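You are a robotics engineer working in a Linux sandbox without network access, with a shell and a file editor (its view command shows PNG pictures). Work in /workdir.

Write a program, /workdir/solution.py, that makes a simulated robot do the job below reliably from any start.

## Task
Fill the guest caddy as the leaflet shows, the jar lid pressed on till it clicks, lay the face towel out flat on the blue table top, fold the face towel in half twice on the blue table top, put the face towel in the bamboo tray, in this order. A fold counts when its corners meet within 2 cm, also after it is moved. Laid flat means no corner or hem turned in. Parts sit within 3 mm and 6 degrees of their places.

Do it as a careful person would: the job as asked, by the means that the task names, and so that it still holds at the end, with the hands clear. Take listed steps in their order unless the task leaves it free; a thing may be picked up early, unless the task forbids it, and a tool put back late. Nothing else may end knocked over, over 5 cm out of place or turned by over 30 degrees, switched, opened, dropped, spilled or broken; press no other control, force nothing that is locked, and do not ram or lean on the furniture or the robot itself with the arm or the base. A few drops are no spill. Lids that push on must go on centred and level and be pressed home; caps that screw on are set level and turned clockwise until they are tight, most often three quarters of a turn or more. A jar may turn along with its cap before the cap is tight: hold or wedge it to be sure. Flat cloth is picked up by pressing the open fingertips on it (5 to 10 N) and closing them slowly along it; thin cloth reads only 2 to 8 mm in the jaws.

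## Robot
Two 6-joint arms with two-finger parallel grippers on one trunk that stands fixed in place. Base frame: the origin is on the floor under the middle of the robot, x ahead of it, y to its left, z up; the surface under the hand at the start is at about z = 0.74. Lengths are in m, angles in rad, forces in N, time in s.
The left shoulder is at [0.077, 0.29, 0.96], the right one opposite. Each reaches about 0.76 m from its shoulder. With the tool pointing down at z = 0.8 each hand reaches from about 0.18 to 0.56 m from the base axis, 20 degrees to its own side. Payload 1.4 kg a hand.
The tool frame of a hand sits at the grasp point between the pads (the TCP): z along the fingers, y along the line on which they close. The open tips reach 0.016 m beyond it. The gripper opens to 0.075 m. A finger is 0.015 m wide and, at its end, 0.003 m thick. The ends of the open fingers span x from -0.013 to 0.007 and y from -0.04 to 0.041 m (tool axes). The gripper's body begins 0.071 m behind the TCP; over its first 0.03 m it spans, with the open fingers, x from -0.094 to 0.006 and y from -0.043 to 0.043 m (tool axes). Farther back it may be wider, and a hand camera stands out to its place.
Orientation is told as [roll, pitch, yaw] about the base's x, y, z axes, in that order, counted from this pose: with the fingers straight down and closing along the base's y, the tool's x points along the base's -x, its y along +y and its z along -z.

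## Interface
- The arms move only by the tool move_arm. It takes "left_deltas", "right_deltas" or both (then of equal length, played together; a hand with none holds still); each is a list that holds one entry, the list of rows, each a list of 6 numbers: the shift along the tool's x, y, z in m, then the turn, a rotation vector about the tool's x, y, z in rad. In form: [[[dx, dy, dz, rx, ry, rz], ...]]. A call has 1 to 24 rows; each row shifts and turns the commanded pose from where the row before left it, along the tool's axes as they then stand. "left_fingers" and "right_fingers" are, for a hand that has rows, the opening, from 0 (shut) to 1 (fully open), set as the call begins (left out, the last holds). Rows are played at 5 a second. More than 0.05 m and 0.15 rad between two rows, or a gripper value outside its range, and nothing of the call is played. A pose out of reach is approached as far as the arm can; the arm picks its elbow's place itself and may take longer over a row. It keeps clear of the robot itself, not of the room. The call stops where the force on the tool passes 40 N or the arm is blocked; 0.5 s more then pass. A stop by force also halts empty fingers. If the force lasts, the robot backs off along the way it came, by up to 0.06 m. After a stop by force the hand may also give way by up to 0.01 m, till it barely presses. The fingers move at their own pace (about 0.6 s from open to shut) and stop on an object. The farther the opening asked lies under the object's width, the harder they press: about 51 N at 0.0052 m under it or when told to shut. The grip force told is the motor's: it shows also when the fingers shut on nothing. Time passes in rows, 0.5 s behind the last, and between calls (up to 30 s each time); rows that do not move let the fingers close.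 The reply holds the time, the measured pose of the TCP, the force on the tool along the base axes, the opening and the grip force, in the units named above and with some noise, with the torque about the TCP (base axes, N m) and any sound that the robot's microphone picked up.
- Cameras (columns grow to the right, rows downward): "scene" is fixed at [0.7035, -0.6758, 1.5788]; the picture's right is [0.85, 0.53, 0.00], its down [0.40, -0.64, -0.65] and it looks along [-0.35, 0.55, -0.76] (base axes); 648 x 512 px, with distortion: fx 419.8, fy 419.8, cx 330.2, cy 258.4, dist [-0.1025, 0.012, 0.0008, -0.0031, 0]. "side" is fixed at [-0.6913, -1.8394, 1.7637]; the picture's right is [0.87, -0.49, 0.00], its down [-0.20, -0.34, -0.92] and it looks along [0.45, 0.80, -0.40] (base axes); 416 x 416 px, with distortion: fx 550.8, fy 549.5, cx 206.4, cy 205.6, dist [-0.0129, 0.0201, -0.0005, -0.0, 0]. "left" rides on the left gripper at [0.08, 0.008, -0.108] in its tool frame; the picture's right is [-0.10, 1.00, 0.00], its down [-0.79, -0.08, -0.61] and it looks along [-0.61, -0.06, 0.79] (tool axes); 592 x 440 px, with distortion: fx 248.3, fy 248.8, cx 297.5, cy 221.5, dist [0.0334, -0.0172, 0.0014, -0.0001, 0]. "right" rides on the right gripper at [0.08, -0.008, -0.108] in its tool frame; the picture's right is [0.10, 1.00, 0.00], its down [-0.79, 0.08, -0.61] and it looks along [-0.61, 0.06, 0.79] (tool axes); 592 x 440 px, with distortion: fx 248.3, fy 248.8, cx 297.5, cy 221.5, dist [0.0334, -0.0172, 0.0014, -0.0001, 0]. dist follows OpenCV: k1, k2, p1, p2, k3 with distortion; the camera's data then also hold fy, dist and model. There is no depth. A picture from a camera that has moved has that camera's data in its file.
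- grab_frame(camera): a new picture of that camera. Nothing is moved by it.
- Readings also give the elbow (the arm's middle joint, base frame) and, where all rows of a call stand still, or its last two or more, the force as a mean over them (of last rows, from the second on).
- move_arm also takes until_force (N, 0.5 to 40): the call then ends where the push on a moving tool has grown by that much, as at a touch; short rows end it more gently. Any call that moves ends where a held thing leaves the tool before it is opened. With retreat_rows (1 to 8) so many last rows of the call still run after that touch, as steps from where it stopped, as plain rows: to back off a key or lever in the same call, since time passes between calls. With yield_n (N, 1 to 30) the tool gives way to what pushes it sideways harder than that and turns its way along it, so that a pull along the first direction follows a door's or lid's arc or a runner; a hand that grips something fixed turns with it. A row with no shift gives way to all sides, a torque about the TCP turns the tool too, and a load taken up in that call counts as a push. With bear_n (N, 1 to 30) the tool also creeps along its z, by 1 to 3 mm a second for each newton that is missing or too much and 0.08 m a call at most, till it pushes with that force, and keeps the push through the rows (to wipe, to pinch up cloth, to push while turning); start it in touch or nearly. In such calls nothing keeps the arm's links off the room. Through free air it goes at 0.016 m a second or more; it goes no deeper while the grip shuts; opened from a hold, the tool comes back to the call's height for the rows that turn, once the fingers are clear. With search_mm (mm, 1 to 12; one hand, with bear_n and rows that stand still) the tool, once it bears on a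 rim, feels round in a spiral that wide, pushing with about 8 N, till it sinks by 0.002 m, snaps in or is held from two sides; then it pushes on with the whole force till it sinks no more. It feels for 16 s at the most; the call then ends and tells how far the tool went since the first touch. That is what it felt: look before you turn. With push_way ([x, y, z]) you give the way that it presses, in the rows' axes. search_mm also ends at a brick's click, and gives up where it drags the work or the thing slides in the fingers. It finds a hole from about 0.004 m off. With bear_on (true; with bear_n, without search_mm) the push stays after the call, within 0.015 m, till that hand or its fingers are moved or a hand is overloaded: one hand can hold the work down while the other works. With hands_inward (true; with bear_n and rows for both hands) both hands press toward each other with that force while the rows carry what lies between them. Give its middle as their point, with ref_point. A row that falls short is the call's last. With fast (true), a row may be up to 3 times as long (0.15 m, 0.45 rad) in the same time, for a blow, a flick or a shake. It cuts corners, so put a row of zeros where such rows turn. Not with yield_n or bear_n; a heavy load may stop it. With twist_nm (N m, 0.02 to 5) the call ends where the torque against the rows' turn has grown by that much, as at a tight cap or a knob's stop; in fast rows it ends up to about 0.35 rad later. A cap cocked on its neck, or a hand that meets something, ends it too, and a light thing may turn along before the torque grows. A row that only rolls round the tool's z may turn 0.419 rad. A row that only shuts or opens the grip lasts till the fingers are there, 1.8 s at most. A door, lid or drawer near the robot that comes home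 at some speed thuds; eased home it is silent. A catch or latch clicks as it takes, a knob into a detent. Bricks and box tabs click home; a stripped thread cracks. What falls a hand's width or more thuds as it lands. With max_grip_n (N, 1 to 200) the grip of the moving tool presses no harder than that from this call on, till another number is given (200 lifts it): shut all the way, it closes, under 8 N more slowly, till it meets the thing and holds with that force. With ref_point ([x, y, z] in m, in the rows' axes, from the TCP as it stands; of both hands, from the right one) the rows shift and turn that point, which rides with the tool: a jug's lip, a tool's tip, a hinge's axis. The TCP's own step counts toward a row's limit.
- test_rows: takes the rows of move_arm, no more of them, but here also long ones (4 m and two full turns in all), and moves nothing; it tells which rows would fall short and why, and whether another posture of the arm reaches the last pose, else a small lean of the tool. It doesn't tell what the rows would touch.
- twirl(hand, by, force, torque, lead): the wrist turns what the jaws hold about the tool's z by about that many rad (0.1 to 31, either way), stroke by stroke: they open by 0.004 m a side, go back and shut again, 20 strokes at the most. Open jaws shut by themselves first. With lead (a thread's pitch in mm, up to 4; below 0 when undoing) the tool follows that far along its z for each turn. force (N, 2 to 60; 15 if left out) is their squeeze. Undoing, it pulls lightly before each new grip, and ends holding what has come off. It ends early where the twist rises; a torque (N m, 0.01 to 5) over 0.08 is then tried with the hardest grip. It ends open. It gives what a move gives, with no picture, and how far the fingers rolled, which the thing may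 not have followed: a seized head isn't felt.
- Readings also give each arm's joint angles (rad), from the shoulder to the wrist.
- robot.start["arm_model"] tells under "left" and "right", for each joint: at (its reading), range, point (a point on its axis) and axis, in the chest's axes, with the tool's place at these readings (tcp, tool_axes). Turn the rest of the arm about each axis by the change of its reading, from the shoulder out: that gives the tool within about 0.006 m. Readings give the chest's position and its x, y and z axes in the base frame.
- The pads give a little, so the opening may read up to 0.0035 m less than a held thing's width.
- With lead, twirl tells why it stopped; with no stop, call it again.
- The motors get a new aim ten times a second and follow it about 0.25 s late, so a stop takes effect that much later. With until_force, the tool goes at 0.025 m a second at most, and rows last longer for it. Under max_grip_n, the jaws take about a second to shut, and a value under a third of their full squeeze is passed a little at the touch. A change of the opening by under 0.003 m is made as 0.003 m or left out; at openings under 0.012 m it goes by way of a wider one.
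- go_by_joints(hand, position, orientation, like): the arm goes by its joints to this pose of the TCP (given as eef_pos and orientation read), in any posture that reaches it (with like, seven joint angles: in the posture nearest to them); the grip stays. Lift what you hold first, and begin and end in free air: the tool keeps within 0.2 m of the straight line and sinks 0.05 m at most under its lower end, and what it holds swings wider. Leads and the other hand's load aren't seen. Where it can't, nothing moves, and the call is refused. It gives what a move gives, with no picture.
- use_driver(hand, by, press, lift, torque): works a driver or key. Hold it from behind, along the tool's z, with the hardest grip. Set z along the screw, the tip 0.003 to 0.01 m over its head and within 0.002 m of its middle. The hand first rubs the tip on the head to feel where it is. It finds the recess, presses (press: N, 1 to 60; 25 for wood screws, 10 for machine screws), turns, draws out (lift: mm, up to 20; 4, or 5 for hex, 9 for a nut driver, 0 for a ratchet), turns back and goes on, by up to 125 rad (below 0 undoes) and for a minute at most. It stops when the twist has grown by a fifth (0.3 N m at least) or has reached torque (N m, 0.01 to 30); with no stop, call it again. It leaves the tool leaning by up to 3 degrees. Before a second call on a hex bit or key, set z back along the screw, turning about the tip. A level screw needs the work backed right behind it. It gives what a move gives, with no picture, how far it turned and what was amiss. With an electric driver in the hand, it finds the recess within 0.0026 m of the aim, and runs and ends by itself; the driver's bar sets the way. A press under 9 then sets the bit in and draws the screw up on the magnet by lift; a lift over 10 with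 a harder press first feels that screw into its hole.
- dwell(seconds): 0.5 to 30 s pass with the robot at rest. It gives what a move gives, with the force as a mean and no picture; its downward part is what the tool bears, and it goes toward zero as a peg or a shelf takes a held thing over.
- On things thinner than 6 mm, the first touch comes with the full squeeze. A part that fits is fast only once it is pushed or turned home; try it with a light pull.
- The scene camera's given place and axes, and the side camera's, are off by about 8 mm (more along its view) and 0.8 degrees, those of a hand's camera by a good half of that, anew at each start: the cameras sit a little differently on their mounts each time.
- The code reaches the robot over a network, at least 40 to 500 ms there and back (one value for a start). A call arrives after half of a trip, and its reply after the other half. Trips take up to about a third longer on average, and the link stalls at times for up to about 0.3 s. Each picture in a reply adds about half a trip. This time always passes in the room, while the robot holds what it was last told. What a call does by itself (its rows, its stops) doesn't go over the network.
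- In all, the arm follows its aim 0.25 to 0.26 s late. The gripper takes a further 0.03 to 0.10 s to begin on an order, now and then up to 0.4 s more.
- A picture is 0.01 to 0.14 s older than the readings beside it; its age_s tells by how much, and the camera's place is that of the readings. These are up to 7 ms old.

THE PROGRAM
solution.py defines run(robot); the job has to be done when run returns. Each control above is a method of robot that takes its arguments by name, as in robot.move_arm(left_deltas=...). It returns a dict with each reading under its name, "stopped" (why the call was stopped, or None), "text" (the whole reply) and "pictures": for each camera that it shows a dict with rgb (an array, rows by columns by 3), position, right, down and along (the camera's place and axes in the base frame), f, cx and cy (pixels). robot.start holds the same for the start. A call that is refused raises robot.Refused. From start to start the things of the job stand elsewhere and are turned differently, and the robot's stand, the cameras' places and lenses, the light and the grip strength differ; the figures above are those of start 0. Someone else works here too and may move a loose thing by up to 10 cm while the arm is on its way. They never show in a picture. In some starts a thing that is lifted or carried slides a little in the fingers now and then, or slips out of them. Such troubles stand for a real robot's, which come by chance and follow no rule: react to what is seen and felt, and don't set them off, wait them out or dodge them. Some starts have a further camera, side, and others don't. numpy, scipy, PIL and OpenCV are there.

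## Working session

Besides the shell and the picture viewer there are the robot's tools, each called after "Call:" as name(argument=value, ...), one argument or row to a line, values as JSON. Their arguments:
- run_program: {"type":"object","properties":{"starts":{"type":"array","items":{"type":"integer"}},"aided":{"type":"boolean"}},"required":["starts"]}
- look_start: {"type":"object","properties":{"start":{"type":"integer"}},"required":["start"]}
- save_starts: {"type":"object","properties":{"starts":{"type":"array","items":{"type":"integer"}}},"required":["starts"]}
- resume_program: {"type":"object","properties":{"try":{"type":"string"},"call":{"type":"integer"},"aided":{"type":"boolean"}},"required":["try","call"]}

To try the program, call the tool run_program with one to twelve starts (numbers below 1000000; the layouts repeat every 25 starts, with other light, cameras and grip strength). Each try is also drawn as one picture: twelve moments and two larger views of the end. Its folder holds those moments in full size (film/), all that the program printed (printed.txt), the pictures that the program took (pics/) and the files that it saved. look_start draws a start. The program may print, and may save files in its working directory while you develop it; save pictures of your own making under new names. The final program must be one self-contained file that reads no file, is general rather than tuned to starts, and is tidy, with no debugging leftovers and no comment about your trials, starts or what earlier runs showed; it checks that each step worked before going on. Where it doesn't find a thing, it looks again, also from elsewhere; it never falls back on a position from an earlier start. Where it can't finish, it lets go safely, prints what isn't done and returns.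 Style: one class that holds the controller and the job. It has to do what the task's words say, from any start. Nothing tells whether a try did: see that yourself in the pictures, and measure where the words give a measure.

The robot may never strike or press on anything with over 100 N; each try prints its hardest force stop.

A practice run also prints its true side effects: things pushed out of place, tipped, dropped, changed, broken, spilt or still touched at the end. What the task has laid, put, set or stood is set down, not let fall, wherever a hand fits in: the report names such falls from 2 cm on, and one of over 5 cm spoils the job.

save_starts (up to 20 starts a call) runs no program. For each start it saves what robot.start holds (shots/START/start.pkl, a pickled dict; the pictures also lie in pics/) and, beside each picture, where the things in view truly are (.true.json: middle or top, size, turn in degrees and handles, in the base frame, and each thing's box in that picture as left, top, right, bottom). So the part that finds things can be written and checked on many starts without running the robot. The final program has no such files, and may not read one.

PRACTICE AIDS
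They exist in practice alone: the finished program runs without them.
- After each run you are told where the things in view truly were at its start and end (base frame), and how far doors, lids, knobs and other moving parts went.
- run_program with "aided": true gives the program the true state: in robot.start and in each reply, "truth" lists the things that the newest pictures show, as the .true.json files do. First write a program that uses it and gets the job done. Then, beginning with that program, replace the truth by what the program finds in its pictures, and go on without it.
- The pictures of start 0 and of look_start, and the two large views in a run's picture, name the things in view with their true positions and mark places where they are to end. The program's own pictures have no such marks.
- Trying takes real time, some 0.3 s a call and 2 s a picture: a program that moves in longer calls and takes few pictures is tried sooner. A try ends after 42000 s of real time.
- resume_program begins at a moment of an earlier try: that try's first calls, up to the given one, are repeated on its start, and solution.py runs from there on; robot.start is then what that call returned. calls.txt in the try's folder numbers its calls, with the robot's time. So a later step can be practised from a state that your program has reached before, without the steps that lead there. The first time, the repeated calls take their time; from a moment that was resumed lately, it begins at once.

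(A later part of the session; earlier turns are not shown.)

```bash
cd /workdir; sed -n 1,330p src/70_towel.py
```

```text
    # ------------------------------------------------------------------------ handling cloth

    def see_towel(self, points, z=CLOTH):
        """The towel's whole outline, from as many places as that takes; it is expected at points."""
        views, cloth = [], None
        for hand in ("right", "left") * 3:
            wider = points + 0.02 * unit(points - points.mean(0))
            self.park(OTHER[hand])
            self.travel({hand: self.vantage(hand, np.insert(wider, 2, TABLE, 1))}, OPENING)
            views.append(self.look(hand))
            cloth = cloth_outline(views, z)
            if cloth is None:
                points = self.towel_place() + [0.03, 0.15 * (len(views) % 3 - 1)]
            elif cloth.seen.mean() < 0.985:
                beyond = cloth.points[~cloth.seen][::5]
                points = np.vstack([beyond + 0.02 * unit(beyond - cloth.middle), cloth.points[::60]])
            elif len(views) < 2 and all(neat_corners(cloth, lie) is None for lie in (FLAT, HALF, QUARTER)):
                points = cloth.points[::20]
            else:
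                break
        if cloth is None:
            raise Trouble("cannot find the towel")
        low, high = cloth.points.min(0), cloth.points.max(0)
        self.heap = solid(at((low + high) / 2, TABLE), np.eye(3), (*(high - low) / 2, 0.04))
        return cloth

    def towel_place(self):
        """Corners of the freest square for the flat towel: near left, near right, far right and
        far left."""
        solids, best = self.solids(), (-np.inf, None)
        columns = [Record(**{**vars(box), "half": box.half + 0.1 * UP}) for box in solids]
        square = TOWEL * SQUARE
        sheet = block(square[1:3, 0] + [0.0, DRAG / 2], square[2:, 1], (0.0, 0.0), 0.02)
        camera = block((-0.025, 0.045), (0.21, 0.26), (0.075, 0.075))   # as the left side is taken
        shoulders = np.array([self.arms[hand].points[0, :2] for hand in HANDS + HANDS[::-1]])
        edge = self.table_front or self.things["tray"].p[0] - SHAPES["tray"].size[0]
        front = max(edge + 0.01, STAND.half[0] + 0.03)
        wanted = [0.025 if box is self.leaflet else 0.02 + 1.3 * box.half[2] for box in solids]
        for x, y, yaw in product(front + np.arange(0.15, 0.24, 0.005), np.arange(-0.3, 0.15, 0.007),
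                                 (0.0, -0.1, 0.1, -0.2)):
            turn = yawed(yaw).T
            corners = square @ turn[:2, :2] + [x, y]
            far = norm(corners - shoulders).max()
            near = corners[:, 0].min()
            value = min(near - front, 0.022) + 0.15 * min(near, 0.28) - 0.4 * max(far - 0.62, 0.0) \
                - 0.01 * far - 0.04 * abs(yaw)
            if value > best[0]:
                room = gaps(sheet @ turn + [x, y, CLOTH], columns)
                value -= (0.4 * np.maximum(wanted - room, 0) + 2 * np.maximum(0.008 - room, 0)).sum()
                value -= 0.5 * max(0.01 - gaps(camera @ turn + [x, y, CLOTH], solids).min(), 0)
                best = max(best, (value, corners), key=lambda option: option[0])
        return best[1]

    def tip(self, hand):
        p, axes = self.pose(hand)
        return p + axes @ TIP

    def attitude(self, hand):
        """Yaw, pitch and roll of a hand."""
        p, axes = self.pose(hand)
        yaw, roll, back = Rotation.from_matrix(axes @ DOWN).as_euler("ZXY")
        return np.array([self.facing(hand, p, yaw), -back, roll])

    def facing(self, hand, p, yaw):
        """The same yaw, counted within half a turn of the arm's bearing."""
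        return self.bearing(hand, p) + wrap(yaw - self.bearing(hand, p))

    def off_tray(self, points):
        """How far each of the points lies outside the tray's rim."""
        tray = self.things["tray"]
        return np.abs((points - tray.p[:2]) @ tray.axes[:2, :2]).max(1) - SHAPES["tray"].size[0]

    def astride_rim(self, pose, opening):
        """Whether the tray's rim would be between the ends of the open fingers, or under one."""
        p, axes = pose
        off = self.off_tray((p + axes @ TIP + np.outer([-0.5, 0.5], opening * axes[:, 1]))[:, :2])
        return off.min() < 0.007 and off.max() > -0.017

    def spot(self, hand, corners, tip, yaw, roll=0.0, opening=PINCH, pitches=PITCHES, but=()):
        """The fingers' ends at a place by some corners, the hand as upright as can be; or None."""
        yaw = self.facing(hand, tip, yaw)
        for pitch in sorted(pitches, key=abs):
            pose = tip_at(tip, tool_axes(yaw, pitch, roll))
            if not self.astride_rim(pose, opening + 0.008) \
                    and self.room(hand, pose, opening, 0.04, self.solids(*but)) > 0.006:
                return Record(corners=[Record(**vars(corner)) for corner in corners], tip=tip,
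                              attitude=np.array([yaw, pitch, roll]),
                              choices=(yaw, roll, opening, pitches, but),
                              cost=abs(pitch) + 0.1 * abs(yaw - self.bearing(hand, tip)))
        return None

    def aloft(self, hand, tips, attitudes):
        """Poses with the fingers' ends at the tips, leaning where the arm needs it."""
        def pose(i, lean):
            across = turned_left(unit(tips[i][:2] - self.arms[hand].points[0, :2]))
            return tip_at(tips[i], rot(-lean * at(across, 0.0)) @ tool_axes(*attitudes[i]))

        def least_lean(i):
            leans = sorted(np.arange(-0.6, 1.5, 0.1), key=abs)
            for solids in (self.solids("tray"), []):
                for lean in leans:
                    if self.room(hand, pose(i, lean), 0.01, 0.0, solids) > 0.005:
                        return lean
            return 0.0

        leans = np.array([least_lean(i) for i in range(len(tips))])
        slope = 0.1 * np.abs(np.arange(len(tips))[:, None] - np.arange(len(tips)))
        leans = np.maximum((leans - slope).max(1), 0.0) + np.minimum((leans + slope).min(1), 0.0)
        return [pose(i, lean) for i, lean in enumerate(leans)]

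    def carry(self, lines, attitudes, step, **options):
        """Takes the fingers' ends along lines of as many points, in step with each other, while
        each hand turns evenly to an attitude."""
        lines = {hand: np.array([self.tip(hand), *line]) for hand, line in lines.items()}
        turns = {hand: (self.attitude(hand), attitudes[hand]) for hand in lines}
        run = np.cumsum([0.0, *np.max([norm(np.diff(line, axis=0)) for line in lines.values()], 0)])
        count = max(run[-1] / step, *(norm(last - first) / 0.12 for first, last in turns.values()))
        shares = np.linspace(0.0, 1.0, int(count) + 2)[1:]
        stop = self.move({hand: self.aloft(
            hand, np.column_stack([np.interp(shares * run[-1], run, values) for values in line.T]),
            turns[hand][0] + np.outer(shares, turns[hand][1] - turns[hand][0]))
            for hand, line in lines.items()}, step=0.07, **options)
        if stop:
            raise Trouble(stop)

    def sight(self, spots, finder, opening=PINCH):
        """Looks at the spots' corners from just above, and moves the spots along with them.  Gives
        the last view."""
        for _ in range(2):
            self.travel({hand: self.aloft(
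                hand, [at(np.mean([c.xy + INSET * c.inward for c in spot.corners], 0), CLOTH + 0.055)],
                [spot.attitude * [1, 1, 0]])[0] for hand, spot in spots.items()}, opening)
            moved = 0.0
            for hand, spot in spots.items():
                view, shifts = self.look(hand), []
                for corner in spot.corners:
                    with suppress(Trouble):
                        shifts.append(finder(view, corner) - corner.xy)
                if not shifts:
                    raise Trouble("the towel is not where it was seen")
                agree = norm(shifts[0] - shifts[-1]) < 0.018
                shift = np.mean(shifts, 0) if agree else min(shifts, key=norm)
                spot.tip, moved = spot.tip + at(shift, 0.0), max(moved, norm(shift))
                for corner in spot.corners:
                    corner.xy = corner.xy + shift
                spot.attitude = (self.spot(hand, spot.corners, spot.tip, *spot.choices) or spot).attitude
            if moved < 0.015:
                break
        return view

    def press_on(self, poses, opening, force, over):
        """Sets open fingers down at poses, from a well found place so high over them."""
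        if any(self.astride_rim(pose, opening) for pose in poses.values()):
            raise Trouble("the towel is too close to the tray's rim")
        self.move({hand: [raised(pose, 0.04), raised(pose, over)] for hand, pose in poses.items()},
                  step=0.02, fingers=dict.fromkeys(poses, opening))
        for hand, pose in poses.items():
            self.settle(hand, raised(pose, over), 0.0015, 2)
        stop = self.move({hand: [pose] for hand, pose in poses.items()}, step=0.008, press=force,
                         rest=1)
        if stop:
            raise Trouble(stop)

    def holds_cloth(self, hand, layers=1):
        return SQUEEZED[layers] < self.reading[hand + "_opening"] < 0.026

    def pinch(self, spots, finder=near_corner, tries=3, opening=PINCH):
        """Presses the open fingers on the cloth and shuts them; after a miss, farther in."""
        for _ in range(tries):
            self.sight(spots, finder, opening)
            poses = {hand: pose_of(spot) for hand, spot in spots.items()}
            self.press_on(poses, opening, 6.0, 0.03)
            self.grip(dict.fromkeys(spots, 0.0), max_grip_n=50.0)
            self.move({hand: [raised(pose, 0.015)] for hand, pose in poses.items()}, step=0.01)
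            spots = {hand: spot for hand, spot in spots.items() if not self.holds_cloth(hand)}
            if not spots:
                return
            self.withdraw(spots)
            for spot in spots.values():
                spot.tip = spot.tip + at(0.006 * np.mean([c.inward for c in spot.corners], 0), 0.0)
        raise Trouble("missed the towel")

    def scoop(self, corner, inward, along, layers):
        """The right hand takes all layers at an edge, so far along it from a corner.  It leans, so
        that one finger slides under them from outside as the other comes down on them.  Gives the
        hand's yaw and pitch, and the way from the corner to the fingers."""
        hand, sign, stages = "right", np.sign(inward[1]), SCOOPS[layers]
        opening, roll, depth, height = stages[0]
        spot = self.spot(hand, [Record(xy=corner, inward=unit(inward + unit(along)))],
                         at(corner + along + depth * inward, TABLE + height),
                         heading(sign * inward) - np.pi / 2, sign * roll, opening, but=["tray"])
        if spot is None:
            raise Trouble("no way to take the towel's edge")
        self.park("left")
        self.sight({hand: spot}, partial(square_corner, z=TABLE + 0.002 + layers * LAYER / 2), OPENING)
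        self.press_on({hand: pose_of(spot)}, opening, 7.0, 0.004 + layers * LAYER)
        corner = spot.corners[0].xy
        for opening, roll, depth, height in stages[1:]:
            pose = tip_at(at(corner + along + depth * inward, TABLE + height),
                          tool_axes(*spot.attitude[:2], sign * roll))
            q = reach(self.true_arm(hand), *pose)[0]
            way = q + self.give(hand, q, -7.0 * UP) - self.aims[hand]
            shares = [0.5, 1.0, 1.0] if opening else [0.4, 0.8, 1.0, 1.0, 1.0]
            stop = self.play({hand: self.aims[hand] + np.outer(shares, way)}, {hand: opening},
                             max_grip_n=50.0)
            if stop and SLIPPED not in stop:   # loose cloth may come and go between open fingers
                break
        if stop or not self.holds_cloth(hand, layers):
            self.let_slip({hand: -depth * inward}, 0.8 * stages[0][0])
            raise Trouble(stop or "missed a layer of the towel")
        return spot.attitude[:2], self.tip(hand)[:2] - corner

    def let_slip(self, outwards, opening=0.03):
        """Opens the fingers a little and draws them off the cloth, so far outwards and then up."""
        self.grip(dict.fromkeys(outwards, opening), rows=2)
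        self.carry({hand: [self.tip(hand) + at(share * way, rise)
                           for share, rise in ((0.45, 0.003), (1.0, 0.015), (1.3, 0.06))]
                    for hand, way in outwards.items()},
                   {hand: self.attitude(hand) for hand in outwards}, 0.009)

    def withdraw(self, hands):
        """Opens the fingers and lifts the hands clear of the cloth."""
        self.grip(dict.fromkeys(hands, PINCH), rows=2)
        self.move({hand: [self.lifted(hand, self.pose(hand), 0.84)] for hand in hands}, step=0.02)

    def put_cloth_down(self, square, ends=HANDS):
        """Draws out over the square what still hangs from the hands, and lets go of it; ends
        tells which hand goes to the near left corner and which to the near right."""
        hanging = [hand for hand in HANDS if self.holds_cloth(hand) and self.tip(hand)[2] > TABLE + 0.04]
        lines, ahead = {}, unit(square[3] - square[0])
        for hand, corner in zip(ends, corners_of(square)):
            # Cloth that hangs from one corner is drawn on the slant, which squares one of its hems.
            way, most = (ahead, 0.24) if len(hanging) > 1 else (1.13 * corner.inward - 0.2 * ahead, 0.34)
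            xy, z = corner.xy + 0.04 * corner.inward, self.tip(hand)[2]
            far = next((far for far in np.arange(min(z - TABLE, most), 0.0, -0.02)
                        if norm(xy + far * way - self.arms[hand].points[0, :2]) < 0.68), 0.0)
            lines[hand] = [at(xy + far * way, z), at(xy, TABLE + 0.02)]
        with suppress(Trouble):
            if hanging:
                self.carry({hand: lines[hand] for hand in hanging},
                           {hand: self.attitude(hand) * [1, 0, 0] for hand in hanging}, 0.02)
        with suppress(Trouble):
            self.withdraw(HANDS)

    # ------------------------------------------------------------------------ spreading the towel

    def take_spot(self, hand, corner, twist, inset=INSET, but=()):
        return self.spot(hand, [corner], at(corner.xy + inset * corner.inward, CLOTH),
                         heading(corner.inward) + SIDE[hand] * twist, but=but)

    def put_spot(self, hand, corner, twist):
        """Where a hand that took a corner with this twist has it just above its place."""
        yaw = heading(corner.inward) + SIDE[hand] * twist
        shutting = yawed(yaw)[:2, 1]
        across = np.sign(shutting @ corner.inward) * shutting
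        tip = at(corner.xy + (INSET + 0.003) * corner.inward + BITE * across, TABLE + 0.015)
        spot = self.spot(hand, [corner], tip, yaw, opening=0.025)
        return spot and Record(**vars(spot), outward=-0.018 * across)

    def pair(self, options):
        """The cheapest of each hand's options that keep the arms apart on their way; or None."""
        shares = np.linspace(0.0, 1.0, 4)
        for plan in sorted((dict(zip(options, choice)) for choice in product(*options.values())),
                           key=plan_cost):
            takes, puts = ([getattr(plan[hand], end) for hand in HANDS] for end in ("take", "put"))
            lines = swung([spot.tip for spot in takes], [spot.tip for spot in puts], shares)
            if all(self.apart({hand: tip_at(at(line[i], CLOTH), tool_axes(
                    *take.attitude + share * (put.attitude - take.attitude)))
                    for hand, line, take, put in zip(HANDS, lines, takes, puts)}, PINCH) > 0.02
                   for i, share in enumerate(shares)):
                return plan
        return None

    def plan_lay(self, hem, square):
        """How the hands take a hem and lay it along the near side of the square; or None.  With
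        its ends the other way round, the towel is turned over."""
        plans = []
        for over in (0, 1):
            options = {hand: [] for hand in HANDS}
            for hand, end, goal in zip(HANDS, np.roll(hem.ends, over), corners_of(square)):
                for twist, cost in TWISTS.items():
                    take = self.take_spot(hand, end, twist + over * np.pi / 2)
                    put = take and self.put_spot(hand, goal, twist)
                    if put:
                        cost *= max(1.0, end.turn / 1.6)
                        options[hand].append(Record(take=take, put=put,
                                                    cost=cost + take.cost + put.cost + 0.3 * over))
            plans.append(self.pair(options))
        return min(filter(None, plans), key=plan_cost, default=None)

    def best_lay(self, found, square):
        """The plan for the hem that is the surest and the easiest to take; or None."""
        best = (4.0, None)
        for hem in found[:6]:
            plan = hem.doubt < best[0] - 0.2 and self.plan_lay(hem, square)
            if plan and hem.doubt + 0.4 * plan_cost(plan) < best[0]:
                best = hem.doubt + 0.4 * plan_cost(plan), plan
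        return best[1]

    def lay(self, plan, square):
        """Lifts the towel by a hem till it hangs, and draws it out on the table towards the robot."""
        takes, puts = ({hand: getattr(plan[hand], end) for hand in HANDS} for end in ("take", "put"))
        ahead = unit(square[3] - square[0])
        lengths = {hand: (square[3] - puts[hand].tip[:2]) @ ahead for hand in HANDS}

        def over(hand, far, height):
            return at(puts[hand].tip[:2] + far * ahead, TABLE + height)

        beyond = next((far for far in np.arange(DRAG + 0.025, 0.02, -0.01) if all(
            norm((over(hand, lengths[hand] + far, 0.0) - self.arms[hand].points[0])[:2]) < 0.695
            for hand in HANDS)), 0.02)
        self.pinch(takes)
        lines = swung([self.tip(hand) for hand in HANDS], [over(hand, 0.12, 0.0) for hand in HANDS],
                      (0.0, 0.3, 0.65, 1.0))
        tops = {hand: np.array([(self.bearing(hand, over(hand, 0.3, 0.0)) + 2 * put.attitude[0]) / 3,
                                0.0, 0.0]) for hand, put in puts.items()}
        self.carry({hand: [*map(at, line, TABLE + np.array([0.06, 0.11, 0.15, 0.19])),
                           over(hand, 0.2, 0.33), over(hand, lengths[hand] + beyond, 0.31)]
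                    for hand, line in zip(HANDS, lines)}, tops, 0.025, rest=6)
        self.carry({hand: [over(hand, *station) for station in (
            (length + beyond, length + 0.025), (length + beyond - 0.005, length + 0.01),
            (length + beyond - 0.105, length - 0.035), (0.05, 0.04), (0.02, 0.02), (0.0, 0.015))]
            for hand, length in lengths.items()}, {hand: puts[hand].attitude for hand in HANDS}, 0.02)
        self.let_slip({hand: put.outward for hand, put in puts.items()})

    def tug(self, corners, square, height, inset=INSET + 0.004, end=None):
        """Lifts the towel so high by the first of the corners that a hand can take, and draws it
        to an end of the square's near side, by default that hand's own.  Gives that hand."""
        for corner in corners:
```

```bash
cd /workdir; sed -n 330,540p src/70_towel.py; cat src/90_job.py
```

```text
        for corner in corners:
            hands = sorted(HANDS, key=lambda hand: norm(self.arms[hand].points[0, :2] - corner.xy))
            takes = [(take.cost + TWISTS[twist] + hands.index(hand), hand, take)
                     for hand, twist in product(hands, TWISTS)
                     if (take := self.take_spot(hand, corner, twist, inset, ["tray"]))]
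            if takes:
                _, hand, take = min(takes, key=lambda option: option[0])
                self.tried.append(corner.xy)
                self.park(OTHER[hand])
                self.pinch({hand: take})
                xy, middle = self.tip(hand)[:2], square.mean(0)
                yaw = self.bearing(hand, middle) if height > 0.1 else take.attitude[0]
                self.carry({hand: [at(xy + share * height * (middle - xy), TABLE + rise * height)
                                   for share, rise in ((0.8, 0.4), (2.0, 1.0))]},
                           {hand: np.array([yaw, 0.0, 0.0])}, 0.025)
                self.put_cloth_down(square, HANDS[::1 if end in (None, hand) else -1])
                return hand
        raise Trouble("no way to take the towel")

    def times_tried(self, xy):
        return sum(norm(xy - place) < 0.04 for place in self.tried)

    def shake_out(self, cloth, square, avoided, inset=INSET + 0.004):
        """Lets the towel hang from a corner that lies far from a place, and draws it out anew."""
        corners = cloth_corners(cloth) + [Record(xy=xy, inward=unit(cloth.middle - xy), doubt=3.0)
                                          for xy in cloth.points[::80]]
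        corners.sort(key=lambda c: c.doubt + 2 * self.times_tried(c.xy) - 10 * norm(c.xy - avoided))
        self.tried = [self.tip(self.tug(corners, square, 0.36, inset))[:2]]

    def spread_out(self, cloth, square):
        """One step towards a flat towel: lays it out by a hem, draws in a hem that is too far off,
        or shakes it out by the end that trailed, which is a true corner as a rule."""
        share, found = cloth.area / TOWEL ** 2, hems(cloth)
        for hem in found:   # what has left the towel far from flat was rather a crease than a hem
            hem.doubt += self.times_tried(hem.middle) * np.interp(share, [0.8, 0.93], [2.1, 0.25])
        found.sort(key=lambda hem: hem.doubt)
        near = [hem for hem in found[:2] if hem.doubt < 2.0
                and unit(hem.ends[1].xy - hem.ends[0].xy) @ unit(square[1] - square[0]) > 0.5]
        plan = self.best_lay(found, square)
        if plan:
            self.tried.append(np.mean([plan[hand].take.corners[0].xy for hand in HANDS], 0))
            self.lay(plan, square)
            self.tried += 2 * [square[:2].mean(0)]
        elif near:
            self.tried.append(near[0].middle)
            hand, corner = max(zip(HANDS, near[0].ends),
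                               key=lambda end: norm(self.arms[end[0]].points[0, :2] - end[1].xy))
            self.tug([corner], square, 0.05, end=hand)
        elif len(self.tried) > 2 and share < 0.56:   # it lies doubled
            self.shake_out(cloth, square, self.tried[-1], DEEP)
        else:
            self.shake_out(cloth, square, self.tried[-1] if self.tried else cloth.middle)

    # ------------------------------------------------------------------------ folding the towel

    def crease_place(self, square):
        """The middle of the first crease and the way from there to the hems: close to the tray,
        and turned where the right hand needs that to get round the left end."""
        rim = self.things["tray"].p[1] + SHAPES["tray"].size[1]
        ahead = yawed(np.clip(2.5 * (rim + 0.34), 0.0, 0.3))[:2, 0]
        corner = [max(square[:2, 0].min(), STAND.half[0] + 0.15) + TOWEL * ahead[1],
                  max(rim + 0.045 - 0.075 * ahead[1], -0.36)]
        return corner + TOWEL / 2 * turned_left(ahead), ahead

    def side_spot(self, hand, near, far, inward):
        """Where a hand draws up a ridge across the middle of the side between two corners."""
        middle, away = (near.xy + far.xy) / 2, unit(far.xy - near.xy)
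        ends = [Record(xy=middle + sign * 0.151 * away, inward=end.inward)
                for sign, end in ((-1, near), (1, far))]
        for inset, twist in SIDE_HOLDS:
            spot = self.spot(hand, ends, at(middle + inset * inward + 0.002 * away, CLOTH),
                             heading(inward) + SLANT + twist, pitches=(0.3, 0.45, 0.6, 0.7))
            if spot:
                return spot
        raise Trouble("no way to take the towel's side")

    def fold_once(self, flat, square):
        """Both hands lift the towel by the middles of its sides and lay it down doubled, its
        crease towards the robot.  Gives the corners where it is to be expected."""
        corners, across = corners_of(flat), leftwards(flat)
        spots = {"left": self.side_spot("left", corners[0], corners[3], -across),
                 "right": self.side_spot("right", corners[1], corners[2], across)}
        self.pinch(spots, square_corner, 1, 0.04)
        if any(self.reading[hand + "_opening"] > 0.0065 for hand in HANDS):
            raise Trouble("the towel is pleated between the fingers")
        span = norm(self.tip("left") - self.tip("right"))
        crease, ahead = self.crease_place(square)
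        left = turned_left(ahead)

        def along(*stations):
            return {hand: [at(crease + SIDE[hand] * span / 2 * left + far * ahead, TABLE + height)
                           for far, height in stations] for hand in HANDS}

        def leaning(roll):
            return {hand: np.array([heading(ahead) - SIDE[hand] * np.pi / 2, spot.attitude[1],
                                    SIDE[hand] * roll]) for hand, spot in spots.items()}

        lines = swung([self.tip(hand) for hand in HANDS],
                      [line[0] for line in along((0.235, 0.0)).values()], (0.0, 0.0, 0.3, 0.65, 1.0))
        self.carry({hand: [*map(at, line, TABLE + np.array([0.06, 0.15, 0.165, 0.165, 0.165]))]
                    for hand, line in zip(HANDS, lines)}, leaning(0.2), 0.015, rest=6)
        self.carry(along((0.225, 0.15), (0.155, 0.118), (0.118, 0.1)), leaning(0.55), 0.012)
        self.carry(along((0.058, 0.045), (0.03, 0.024), (0.005, 0.016)), leaning(0.7), 0.012)
        self.let_slip({hand: -0.025 * ahead + SIDE[hand] * 0.012 * left for hand in HANDS})
        return crease + TOWEL / 2 * np.array([left, -left, ahead - left, ahead + left])

    def fold_again(self, half, square):
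        """The right hand turns the left half of the doubled towel over onto the right half."""
        hand, left = "right", leftwards(half)
        ahead = -turned_left(left)
        attitude, grip = self.scoop(half[3], -left, -0.05 * ahead, 2)
        bite, beside = -grip @ left, grip @ ahead
        goal, start = Record(xy=half[2], inward=unit(left - ahead)), self.tip(hand)

        def arc(shares):
            end = at(goal.xy + (beside + 0.001) * ahead + SHORT * left, TABLE + 0.02)
            return [start + share * (end - start) + 0.095 * np.sin(np.pi * share) * UP
                    for share in shares]

        def leaning(roll):
            return {hand: np.array([*attitude, roll])}

        put_roll = next((roll for roll in np.arange(0.85, 0.35, -0.1) if self.room(
            hand, tip_at(arc([1.0])[0], tool_axes(*leaning(roll)[hand])), 0.024, 0.0,
            self.solids()) > 0.003), 0.35)
        self.carry({hand: arc(np.linspace(0.05, 0.5, 10))}, leaning(0.25), 0.015)
        goal.xy = square_corner(self.look(hand), goal, HALF.level)
        self.carry({hand: arc(np.linspace(0.55, 1.0, 10))}, leaning(put_roll), 0.012)
        self.let_slip({hand: -(bite + 0.004) * left}, 0.024)
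        return goal.xy + TOWEL / 2 * np.array([left - ahead, -ahead, 0 * ahead, left])

    def layer_gap(self, quarter, lie):
        """The way from where the outermost layers of the folded towel end to the corner of its top
        layer, at the corner where they are free."""
        quarter = np.roll(quarter, 2 - min(lie.free), 0)
        spot = self.spot("right", [corners_of(quarter)[2]], at(quarter.mean(0), lie.level),
                         heading(leftwards(quarter)) - np.pi / 2, but=["tray"])
        if spot is None:
            raise Trouble("no way to look at the towel's corners")
        view = self.sight({"right": spot}, partial(square_corner, z=lie.level + 0.002), OPENING)
        return top_corner(view, spot.corners[0], lie.level + 0.009) - spot.corners[0].xy

    def put_in_tray(self, quarter, square):
        """Lifts the folded towel by its open side and draws it out in the tray."""
        hand, above = "right", self.things["tray"].p + [-0.07, 0.0, 0.22]
        self.travel({hand: self.lifted(hand, (above, tool_axes(0.0, 0.1)), 0.0)}, OPENING)
        if "tray" not in self.look(hand).landmarks:
            del self.things["tray"]
            self.find(["tray"], [hand])
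        tray, inward = self.things["tray"], leftwards(quarter)
        ahead, left = yawed(wrap(heading(tray.axes[:, 0]), np.pi / 2) - np.pi / 2)[:2, :2].T
        (yaw, pitch), grip = self.scoop(quarter[2], inward, ALONG * turned_left(inward), 4)
        bite, beside = grip @ inward, grip @ turned_left(inward)
        hanging, end = 0.15 - bite, tray.p[:2] + (0.078 - beside) * ahead + (bite - 0.075) * left
        self.carry({hand: [self.tip(hand) + at(far * inward, height) for far, height in
                           ((0.02, 0.06), (0.07, hanging + 0.01), (0.09, hanging + 0.06))]},
                   {hand: np.array([yaw, pitch, 0.22])}, 0.015)

        def lead(stations, roll, step, **options):
            if not self.holds_cloth(hand, 4):
                raise Trouble("a layer of the towel has slipped out")
            self.carry({hand: [at(end + share * hanging * left, TABLE + height)
                               for share, height in stations]},
                       {hand: np.array([heading(ahead), pitch, roll])}, step, **options)

        lead([(1.12, hanging + 0.06)], 0.3, 0.02, rest=3)
        lead([(1.12, hanging + 0.03), (0.87, 0.92 * hanging), (0.38, 0.48 * hanging), (0.13, 0.035),
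              (0.0, 0.027)], PUT_ROLL, 0.012)
        self.let_slip({hand: -0.04 * left}, 0.055)
        return tray.p[:2] + 0.17 * SQUARE

    def in_place(self, cloth, lie, slack):
        """Whether the towel is in the tray when stored, and else wholly on the table."""
        off = self.off_tray(cloth.points)
        if lie is STORED:
            return off.max() < 0.003 + slack
        overhang = (self.table_front or 0.0) - cloth.points[:, 0].min()
        return max(overhang - 0.005, -off.min()) < 4 * slack + 0.01 * (lie is not FLAT)

    def do_towel(self):
        """Looks after each step whether the towel lies as it should.  A step that has left it as it
        was is tried again; where it has come to lie otherwise, all begins anew."""
        lies, steps = (FLAT, HALF, QUARTER, STORED), (self.fold_once, self.fold_again, self.put_in_tray)
        square = self.towel_place()
        points, done, tries = square + [0.04, 0.0], 0, 0
        for look in range(LOOKS):
            lie, slack = lies[done], 0.0002 * max(look - LOOKS / 2, 0)
            try:
                cloth = self.see_towel(points, lie.level)
                points, corners = cloth.points[::20], neat_corners(cloth, lie, slack)
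                tries += 1
                if (corners is not None and self.in_place(cloth, lie, slack) and tries < 5
                        and (not lie.gap or norm(self.layer_gap(corners, lie)) < lie.gap + slack)):
                    if lie is STORED:
                        return
                    self.tried = []
                    points = steps[done](corners, square)
                    done, tries = done + 1, 0
                    continue
                points = square = self.towel_place()
                done, tries = 0, 0
                if lie is FLAT:
                    self.spread_out(cloth, square)
                else:   # by the corner at which its layers are free
                    self.shake_out(cloth, square, cloth.middle + [-0.1 if 2 in lie.free else 0.1, 0.1], DEEP)
            except Trouble as trouble:
                print("Towel:", trouble)
                self.put_cloth_down(square)
        raise Trouble("the towel is not folded and in the tray")

    # ------------------------------------------------------------------------ the job

    def look_around(self):
        with suppress(Trouble):
            self.find([*LANDMARK, *SEATS], HANDS)
        if any(name not in self.things for name in LANDMARK):
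            raise Trouble("cannot find the caddy and the tray")
        self.park("right")

    def do_job(self):
        steps = [("find the things", self.look_around)]
        steps += [(f"put the {name} in its place", partial(self.seat_part, name)) for name in SEATS]
        steps += [("fold the towel and put it in the tray", self.do_towel)]
        try:
            while steps:
                steps[0][1]()
                del steps[0]
        except (Trouble, self.robot.Refused) as trouble:
            print(f"Giving up: {trouble}.  Not done:", "; ".join(words for words, _ in steps))
        else:
            print("The job is done.")
        with suppress(Trouble, self.robot.Refused):
            if self.held:
                self.free_hand()
            self.park(*HANDS)


def run(robot):
    GuestCaddyJob(robot).do_job()
```

```bash
cd /workdir; cat dev/x27.py; echo -------; cat dev/xw.py; echo ------; cat dev/spy.py; cat dev/build.sh
```

```text
# towel cycles with variants; the gates are only logged, and the truth decides what goes on
T_END = 900
RNG = [None]; ORDER = [None]
def pick(*v): return v[RNG[0].integers(len(v))]
def true_w(J):
    c = tw(J); return 1.0 if c is None else norm(c[:, None, :2] - c[:, :2]).max()
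_see2 = GuestCaddyJob.see_towel
def see_towel(J, *a):
    if _T[0] > T_END + 130 * (STEP[0] in ('f1', 'f2', 'tray')): raise SystemError('limit')
    return _see2(J, *a)
_f1, _f2, _pit, _gap, _scoop = (getattr(GuestCaddyJob, n) for n in ('fold_once', 'fold_again', 'put_in_tray', 'layer_gap', 'scoop'))
def fold_once(J, *a):
    global SLANT
    SLANT = pick(*SLANTS); log('VARIANT slant', SLANT); return _f1(J, *a)
def fold_again(J, *a):
    global SHORT
    SHORT = pick(*SHORTS); log('VARIANT short', SHORT); return _f2(J, *a)
def put_in_tray(J, *a):
    global PUT_ROLL
    PUT_ROLL = pick(*ROLLS); log('VARIANT roll', PUT_ROLL); return _pit(J, *a)
def scoop(J, corner, inward, *a):
    r = _scoop(J, corner, inward, *a); log('BITE', im([r[1] @ inward, r[1] @ turned_left(inward)]), 'pitch', r[0][1]); return r
def layer_gap(J, q, lie):
    g = _gap(J, q, lie); w = true_w(J); log('GAP', 'tray' if lie is STORED else 'table', im(g), im(norm(g)), 'true', im(w))
    return np.array([0.0 if w < .032 else 1.0, 0.0])
_nc = neat_corners
def neat_corners(cloth, lie, slack=0.0):
    return _nc(cloth, lie, slack + (0.004 if lie is not FLAT and inspect.stack()[1].function == 'do_towel' else 0.0))
for _n in ('see_towel', 'fold_once', 'fold_again', 'put_in_tray', 'layer_gap', 'scoop'): setattr(GuestCaddyJob, _n, globals()[_n])
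SLANTS, SHORTS, ROLLS = (.2, .3, .4), (.013, .019), (.5, .7)
def main(robot):
    n = start_number(robot); LIMIT[0] = 100; RNG[0] = np.random.default_rng(n)
    if n % 25 in (1, 6, 15):
        J = towel_job(robot)
    else:
        J = GuestCaddyJob(robot); J.look_around()
        for name in SEATS: J.seat_part(name)
        log('PARTS', [n + in_seat(J, n)[1:] for n in SEATS])
    while True:
        J.do_towel(); rel(J, 'END')
        if _T[0] > T_END - 150: break
        with suppress(Trouble):
            cloth = J.see_towel(J.things['tray'].p[:2] + 0.17 * SQUARE, STORED.level)
            J.shake_out(cloth, J.towel_place(), cloth.middle + [0.1, 0.1], DEEP)
    J.park(*HANDS)
run = tapped(main)
-------

import os, re, functools, zlib
def im(v): return (np.asarray(v) * 1000).round().astype(int).tolist()
def jaws(J): return mm([J.reading[h + '_opening'] for h in HANDS])
def tw(J):
    J.robot.grab_frame(camera='scene'); t = J.robot.thing('face towel')
    return None if t is None else np.array(t['own_corners'])
def rel(J, tag):
    c = tw(J)
    if c is None: return log(tag, 'no truth')
    d = norm(c[:, None, :2] - c[:, :2])
    log(tag, im(c), 'open', J.robot.thing('face towel')['lies_open'], 'near', im(np.sort(d, 1)[:, 1]), 'wide', im(d.max()), jaws(J), [im(J.tip(h)) for h in HANDS if J.tip(h)[2] < .795])
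    return c
STEP = ['', 0]
def stage(name, tag):
    f = getattr(GuestCaddyJob, name)
    def g(J, *a, **k):
        STEP[:] = tag, 0
        if tag == 'lay': log('LAY', {h: (im(o.take.tip[:2]), o.take.attitude.round(2).tolist(), o.put.attitude[:2].round(2).tolist()) for h, o in a[0].items()})
        else: log('STEP', tag, a[2:] if tag == 'tug' else '')
        try: return f(J, *a, **k)
        except Trouble as e: log('TROUBLE', tag, e); raise
        finally: rel(J, tag + '.end')
    setattr(GuestCaddyJob, name, g)
for n, t in dict(lay='lay', tug='tug', fold_once='f1', fold_again='f2', put_in_tray='tray', put_cloth_down='down').items(): stage(n, t)
def after(name, tags):
    f = getattr(GuestCaddyJob, name)
    def g(J, *a, **k):
        r = f(J, *a, **k); STEP[1] += 1
        if STEP[0] in tags and inspect.stack()[1].function != 'let_slip': rel(J, '%s.%s%d' % (STEP[0], name[0], STEP[1]))
        return r
    setattr(GuestCaddyJob, name, g)
after('pinch', ('lay', 'f1', 'tug')); after('scoop', ('f2', 'even', 'tray')); after('carry', ('f2', 'even', 'tray'))
def _seen(J, cl, *a):
    q = quadrangle(cl); rel(J, 'look')
    return f"neat {[n for n, lie in enumerate((FLAT, HALF, QUARTER, STORED)) if neat_corners(cl, lie) is not None]} seen {cl.seen.mean():.2f} area {cl.area:.4f} " + (f"{im(q.corners)} sides {im(q.sides)} missing {im(q.missing)} misfit {im(q.misfit)} rag {[im(raggedness(cl, q.corners, i)) for i in (1, 2, 3)] if q.missing.max() < .03 else ''}" if q else '') + f" hems {[round(float(h.doubt), 1) for h in sorted(hems(cl), key=lambda h: h.doubt)[:3]]}"
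spy('see_towel', _seen)
def _logged(f):
    def g(v, c, *a, **k):
        r = f(v, c, *a, **k); log('near', v.hand, im(r), im(r - c.xy)); return r
    return g
near_corner = _logged(near_corner); square_corner = _logged(square_corner)
LIMIT = [14]
_see = GuestCaddyJob.see_towel
def see_towel(J, *a):
    LIMIT[0] -= 1
    if LIMIT[0] < 0: raise SystemError('limit')
    return _see(J, *a)
GuestCaddyJob.see_towel = see_towel
def start_number(robot):
    m = re.search(r'start(\d+)', os.getcwd()); log('cwd', os.getcwd())
    return int(m.group(1)) if m else zlib.crc32(repr(robot.start['left_joint angles']).encode() + repr(robot.start['right_eef_pos']).encode())
def vary(name, **k):
    log('VARIANT', name, k); setattr(GuestCaddyJob, name, functools.partialmethod(getattr(GuestCaddyJob, name), **k))
def towel_job(robot):
    J = GuestCaddyJob(robot)
    J.find(['caddy', 'tray'], HANDS)
    for n in SEATS:
        t = true_of(J, n)
        if t: J.things[n] = Record(p=t[0], axes=yawed(t[1]))
    return J
------

TRUE_NAME = dict(dish='soap dish', soap='guest soap', jar='balm jar', lid='jar lid', bottle='lotion bottle', mug='tooth mug', caddy='guest caddy', tray='bamboo tray')
def mm(v): return np.round(np.asarray(v) * 1000, 1).tolist()
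def true_of(J, name):
    t = next((t for t in J.robot.truth or [] if t['name'] == TRUE_NAME[name] and 'centre' in t), None)
    return t and (np.array([*t['centre'][:2], t['foot_top_z'][0]]), np.radians(t['yaw'] + 90), t['tilt'])
def versus(J, name):
    t, th = true_of(J, name), J.things.get(name)
    if not t or not th: return f'{name} none'
    per = SHAPES[name].period
    return f"{name} {mm(th.p - t[0])}" + (' %.1fdeg' % np.degrees(wrap(heading(th.axes[:, 0]) - t[1], min(per, np.pi))) if per else '')
def in_seat(J, name):
    t, c = true_of(J, name), true_of(J, 'caddy')
    if not t or not c: return 'no truth'
    return f"T {mm((t[0] - c[0]) @ yawed(c[1]) - [0, SEATS[name][0], SEATS[name][1]])} yaw {np.degrees(wrap(t[1] - c[1], np.pi)):.0f} tilt {t[2]}"
def spy(name, say):
    if not hasattr(GuestCaddyJob, name): return
    f = getattr(GuestCaddyJob, name)
    def g(self, *a, **k):
        try: r = f(self, *a, **k)
        except Trouble as e:
            if not getattr(e, 'told', 0): log('TROUBLE in', name, e); e.told = 1
            raise
        try: s = say(self, r, *a, **k)
        except Exception as e: s = 'spy error %r' % e
        if s is not None: log(name, s)
        return r
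    setattr(GuestCaddyJob, name, g)
def short(r): return r and {k: np.round(v, 3).tolist() for k, v in vars(r).items() if isinstance(v, (float, int, np.floating))}
FIT = [None]
_fc = fit_closely
def fit_closely(*a, **k):
    FIT[:] = _fc(*a, **k), FIT[0]; return FIT[0]
SETTLE = [0, 0]
_settle = GuestCaddyJob.settle
def settle(J, h, pose, *a, **k):
    SETTLE[:] = _T[1], mm(J.pose(h)[0] - pose[0]); return _settle(J, h, pose, *a, **k)
GuestCaddyJob.settle = settle
def fitted(): return f'share {FIT[0].share:.2f} n {FIT[0].count}'
spy('find', lambda J, r, names, *a, **k: [versus(J, n) for n in J.things] + [J.table_front])
spy('see_part', lambda J, r, views, n, *a: f'{n} ' + ('%.2f z%.3f' % (J.things[n].score, J.things[n].p[2]) + ' LYING' * int(lies(n, J.things[n])) if r else 'NOT FOUND'))
spy('fit_part', lambda J, r, v, n, *a: f'{versus(J, n)} {fitted()} tilt {np.degrees(tilt_of(J.things[n].axes)):.0f} {v.landmarks}')
spy('plan_hold', lambda J, r, n, *a, **k: f'{n} {r and (HOLDS[n].grips + HOLDS[n].righting).index(r.grip)} {short(r)}' if inspect.stack()[2].function == 'approach' else None)
spy('see_held', lambda J, r, v, n: f'{n} ' + ' '.join(f"{'*' * int(norm(v.tcp + v.tool @ J.held[n].p - f.p) < 1e-6)}{f.share:.2f}/{f.count} {np.round(np.r_[f.twist[:3] @ v.tool, f.twist[3:] @ v.tool][[1, 3, 5]] * 1000).astype(int).tolist()}" for f in FIT[1::-1]) + f' {v.landmarks} E {mm((v.tcp + v.tool @ J.held[n].p - J.seat(n).p) @ J.seat(n).axes)} {in_seat(J, n)}')
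spy('settle', lambda J, r, h, pose, *a, **k: f'tries {_T[1] - SETTLE[0]} err {mm(J.pose(h)[0] - pose[0])} from {SETTLE[1]} ' + ''.join(in_seat(J, n) for n in J.held) if len(J.seated) < 6 and 'dish' in J.things else None)
spy('grip', lambda J, r, o, *a, **k: [(J.reading[h + '_opening'], J.reading[h + '_finger_force']) for h in o] if len(J.seated) < 6 else None)
spy('go', lambda J, r, h, *p, **k: f"press {k['press']} err {mm(J.pose(h)[0] - p[-1][0])} F {J.force(h)} " + ''.join(in_seat(J, n) for n in J.held) if k.get('press') else None)
spy('goes_home', lambda J, r, n, *a: f'{n} {r}')
spy('set_down', lambda J, r, n, *a: f'{versus(J, n)}')
spy('make_room', lambda J, r, n, *a: f'{n} {r}')
spy('move', lambda J, r, paths, *a, **k: ('carry ' + str([np.round(p * 1000).astype(int).tolist() for p, _ in paths['left']])) if J.held and inspect.stack()[2].function == 'travel' and len(paths['left']) > 1 else None)
for _n in ('travel', 'pick', 'approach', 'stand_up', 'insert', 'free_hand'): spy(_n, lambda J, r, *a, **k: None)
spy('check_seated', lambda J, r, n: f'DONE {n} {in_seat(J, n)} est {mm((J.things[n].p - J.seat(n).p) @ J.seat(n).axes)} {versus(J, "caddy")}')
_free = GuestCaddyJob.free_hand
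def free_hand(J):
    if J.held or getattr(J, 'last_free', None) == len(J.seated):
        J.robot.grab_frame(camera='scene'); log('SCENE', [(t['name'].split()[-1], mm(t['centre']), t['tilt']) for t in J.robot.truth or [] if t['name'] in TRUE_NAME.values() and 'centre' in t])
    J.last_free = len(J.seated)
    return _free(J)
GuestCaddyJob.free_hand = free_hand
STATES = {}
_look = GuestCaddyJob.look
def look(self, hand):
    STATES[_T[1] + 1] = pickle.dumps({k: v for k, v in vars(self).items() if k not in ('robot', 'arms') and k != 'reading'} | {'reading': {k: v for k, v in self.reading.items() if k not in ('pictures', 'text')}})
    pickle.dump(STATES, open('states.pkl', 'wb'))
    return _look(self, hand)
GuestCaddyJob.look = look
#!/bin/bash
# usage: build.sh [experiment files...]; with none: the clean solution
cd /workdir
if [ $# -eq 0 ]; then cat src/*.py > solution.py; else cat src/*.py dev/harness.py "$@" > solution.py; fi
python -m py_compile solution.py && wc -l solution.py
```

```bash
cd /workdir/dev; cat g4.py; python g4.py 075 | head -70
```

```text
# cycles: variants and offsets (f ahead, o inward) after f1, f2 and in the tray
import re,glob,ast,sys,numpy as np
N=np.linalg.norm; ROWS=[]
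def I(v): return np.round(v).astype(int).tolist()
for d in sorted(sum((glob.glob('/workdir/runs/%s_start*'%r) for r in sys.argv[1:]),[])):
    s=d.split('start')[-1]; c=None; r=None
    for l in open(d+'/log.txt'):
        m=re.match(r'\[(\d+) \d+\] (\S+) (\[\[.*?\]\]) open (\S+) .*wide (\d+) \[(.*?)\] (.*)',l)
        if 'VARIANT slant' in l or ('STEP f1' in l and (r is None or 'o' in r)):
            r=dict(s=s,call=l[1:l.index(' ')],slant=l.split()[-1] if 'VARIANT' in l else '-'); ROWS.append(r)
        if 'STEP f1' in l:
            k=np.argsort(np.arctan2(*(c-c.mean(0))[:,1::-1].T)); o=np.roll(k,-np.argmin(c[k,:2]@[1,-1])); c0=c[o,:2]; r['o']=o[[1,2,3,0]]
            u0=c0[0]-c0[1]+c0[3]-c0[2]; u0/=N(u0); r['skew']=((c0[2]+c0[3]-c0[0]-c0[1])/2)@u0
        if r is None: 
            if m: c=np.array(ast.literal_eval(m[3]),float)
            continue
        for v in ('short','roll'):
            if 'VARIANT '+v in l: r[v]=l.split()[-1]
        if '] GAP' in l: w=l.split(); r['g'+w[3]]=int(w[-3])
        if not m: continue
        c=np.array(ast.literal_eval(m[3]),float)
        if 'o' not in r: continue
        E=c[r['o']]
        if m[2]=='f1.p1':
            r['j1']=m[6].replace(' ',''); tips=np.array(ast.literal_eval(m[7]))[:,:2]; a0=np.array([u0[1],-u0[0]])
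            if len(tips)==2: r['off']=I([(tips[0]-(c0[0]+c0[3])/2)@a0,(tips[1]-(c0[1]+c0[2])/2)@a0])
        if m[2]=='f1.end' and 'j1' in r:
            u=(E[2]+E[3]-E[0]-E[1])[:2]; u/=N(u); A=np.array([[u[1],-u[0]],u]); r['R']=I((E[1]-E[0])[:2]@A.T); r['L']=I((E[2]-E[3])[:2]@A.T)
        if m[2]=='f2.s1': r['j2']=m[6].split()[-1]
        if m[2]=='tray.s1': r['j4']=m[6].split()[-1]
        if m[2]=='f2.end': r['f2']=(int(m[5]),I(((E[1:]-E[0])[:,:2]@A.T).T),I(E[:,2]-740))
        if m[2]=='tray.end': r['tr']=(int(m[5]),I(((E[1:]-E[0])[:,:2]@np.array([[0,-1],[1,0]]).T).T),I(E[:,2]-745))
if __name__=='__main__':
  for r in sorted(ROWS,key=lambda r:r['slant']):
    g=lambda k:str(r.get(k,'')).replace(' ','')
    print('%s@%-3s %s sk%3d off%-7s j%-7s R%-9s L%-9s'%(r['s'],r['call'],r['slant'],r.get('skew',0),g('off'),g('j1'),g('R'),g('L')),*(['|',g('short')[3:],'j'+g('j2'),g('f2'),'g'+g('gtable')] if 'f2' in r else []),*(['|',g('roll'),'j'+g('j4'),g('tr'),'g'+g('gtray')] if 'tr' in r else []))
440@84  0.2 sk 13 off[2,0]   j4.6,3.4 R[2,2]     L[5,-1]    | 19 j4.2 (22,[[2,12,3],[2,-8,12]],[3,8,12,23]) g26 | 0.7 j9.9 (171,[[-25,-8,-19],[-167,-171,-151]],[15,3,8,22]) g
440@237 0.2 sk 13 off[0,3]   j3.8,4.2 R[0,-1]    L[1,-4]    | 19 j4.6 (199,[[5,17,35],[15,-1,196]],[3,8,4,3]) g
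451@448 0.2 sk  0 off[-1,6]  j3.8,2.4 R[-31,-22] L[1,-25]  
456@339 0.2 sk -5 off[4,-4]  j4.1,3.8 R[23,1]    L[-1,0]    | 13 j4.6 (41,[[23,15,10],[2,-19,22]],[3,3,19,20]) g34
457@191 0.2 sk  0 off[5,0]   j3.9,3.6 R[-2,0]    L[-2,2]    | 13 j4.3 (15,[[-3,-9,-1],[1,-5,8]],[3,9,17,25]) g16 | 0.5 j11.7 (29,[[7,1,14],[6,-22,-8]],[3,8,19,35]) g
465@76  0.2 sk -2 off        j        R          L         
465@298 0.2 sk -5 off[5,-1]  j3.4,4.0 R[-1,-6]   L[-4,-2]   | 13 j3.8 (27,[[2,-9,-8],[4,-20,6]],[4,9,9,25]) g27 | 0.5 j15.4 (25,[[1,-5,0],[1,-15,9]],[3,9,6,24]) g26
490@207 0.2 sk  9 off[4,2]   j3.5,3.8 R[-9,-14]  L[-2,-15]  | 13 j4.2 (28,[[-8,-11,-18],[-13,-26,-8]],[4,7,7,42]) g23 | 0.7 j11.0 (26,[[9,9,13],[-14,-24,-10]],[3,3,4,18]) g
440@389 0.3 sk -7 off[2,3]   j3.8,4.6 R[4,-2]    L[0,-4]    | 13 j4.9 (23,[[7,18,17],[-2,-5,16]],[3,10,17,29]) g21 | 0.7 j11.4 (29,[[0,15,28],[-13,-17,-5]],[7,5,7,26]) g
447@181 0.3 sk 10 off[7,0]   j3.6,3.6 R[11,5]    L[-1,4]    | 19 j4.1 (27,[[11,-7,5],[4,-8,16]],[3,5,29,20]) g
451@397 0.3 sk -2 off        j        R          L         
456@88  0.3 sk -5 off[0,-8]  j4.1,3.5 R[43,-26]  L[2,-5]    | 13 j6.5 (49,[[43,37,30],[-23,-27,-5]],[2,3,16,27]) g22
456@213 0.3 sk -9 off[1,-7]  j3.8,3.8 R[25,-4]   L[-18,-10] | 13 j3.8 (30,[[24,13,27],[-5,-9,13]],[3,8,13,14]) g
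481@75  0.3 sk -5 off[0,-2]  j2.7,3.5 R[9,-12]   L[15,-8]  
481@404 0.3 sk -3 off[4,-4]  j3.5,3.5 R[7,-1]    L[5,-8]    | 19 j4.5 (20,[[6,18,12],[-2,3,16]],[3,9,22,27]) g21 | 0.7 j14.3 (27,[[6,19,21],[-15,-19,-5]],[3,12,27,42]) g20
490@51  0.3 sk 16 off[-3,4]  j3.8,3.2 R[1,-4]    L[2,-7]    | 13 j4.0 (16,[[2,5,3],[-1,-4,12]],[3,9,15,27]) g17 | 0.5 j13.8 (17,[[-1,2,6],[-6,-10,7]],[3,8,13,26]) g23
501@263 0.3 sk  1 off[4,-4]  j3.7,3.7 R[13,-1]   L[-8,-6]   | 19 j4.6 (27,[[12,12,21],[-1,0,17]],[3,9,15,18]) g
501@380 0.3 sk -8 off[6,-5]  j3.7,3.9 R[-6,-14]  L[-19,-13] | 13 j4.5 (20,[[-7,-11,-3],[-12,-17,-2]],[3,7,12,32]) g14 | 0.5 j11.2 (31,[[-10,-17,-3],[-18,-26,-20]],[3,3,3,25]) g4
444@223 0.4 sk  1 off[2,2]   j3.6,4.1 R[6,-3]    L[0,-2]    | 19 j (281,[[6,-6,-7],[-3,278,275]],[3,7,9,3]) g
451@117 0.4 sk  4 off[3,-4]  j2.7,3.0 R[-6,-14]  L[11,-16] 
453@307 0.4 sk -1 off[0,-2]  j2.7,3.0 R[19,-6]   L[13,-11]  | 13 j4.6 (25,[[19,20,3],[-7,-12,5]],[3,3,17,33]) g20 | 0.7 j10.6 (44,[[16,23,20],[-33,-38,-30]],[9,3,7,34]) g4
465@123 0.4 sk  3 off[1,3]   j4.0,3.6 R[-3,-4]   L[-2,-7]   | 13 j4.2 (21,[[-3,3,1],[-3,-20,-3]],[3,7,10,23]) g24 | 0.5 j9.7 (34,[[-9,6,12],[6,-25,-19]],[3,7,3,29]) g14
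476@160 0.4 sk -4 off[5,2]   j3.6,4.1 R[10,-5]   L[-9,-5]   | 13 j5.6 (27,[[10,9,19],[-4,-25,-4]],[3,9,22,19]) g
481@214 0.4 sk -6 off[2,-5]  j2.7,2.7 R[-8,-15]  L[12,-18] 
490@395 0.4 sk 16 off[-1,0]  j4.6,4.2 R[-4,-9]   L[3,-9]    | 13 j3.8 (16,[[-2,3,-4],[-8,-10,4]],[3,8,13,26]) g18 | 0.7 j12.2 (16,[[-4,2,-2],[-14,-16,-8]],[3,3,8,26]) g
501@66  0.4 sk -2 off[2,-1]  j3.5,3.5 R[9,-4]    L[3,-3]    | 19 j4.8 (59,[[9,-12,11],[-3,-41,13]],[3,7,3,14]) g
```

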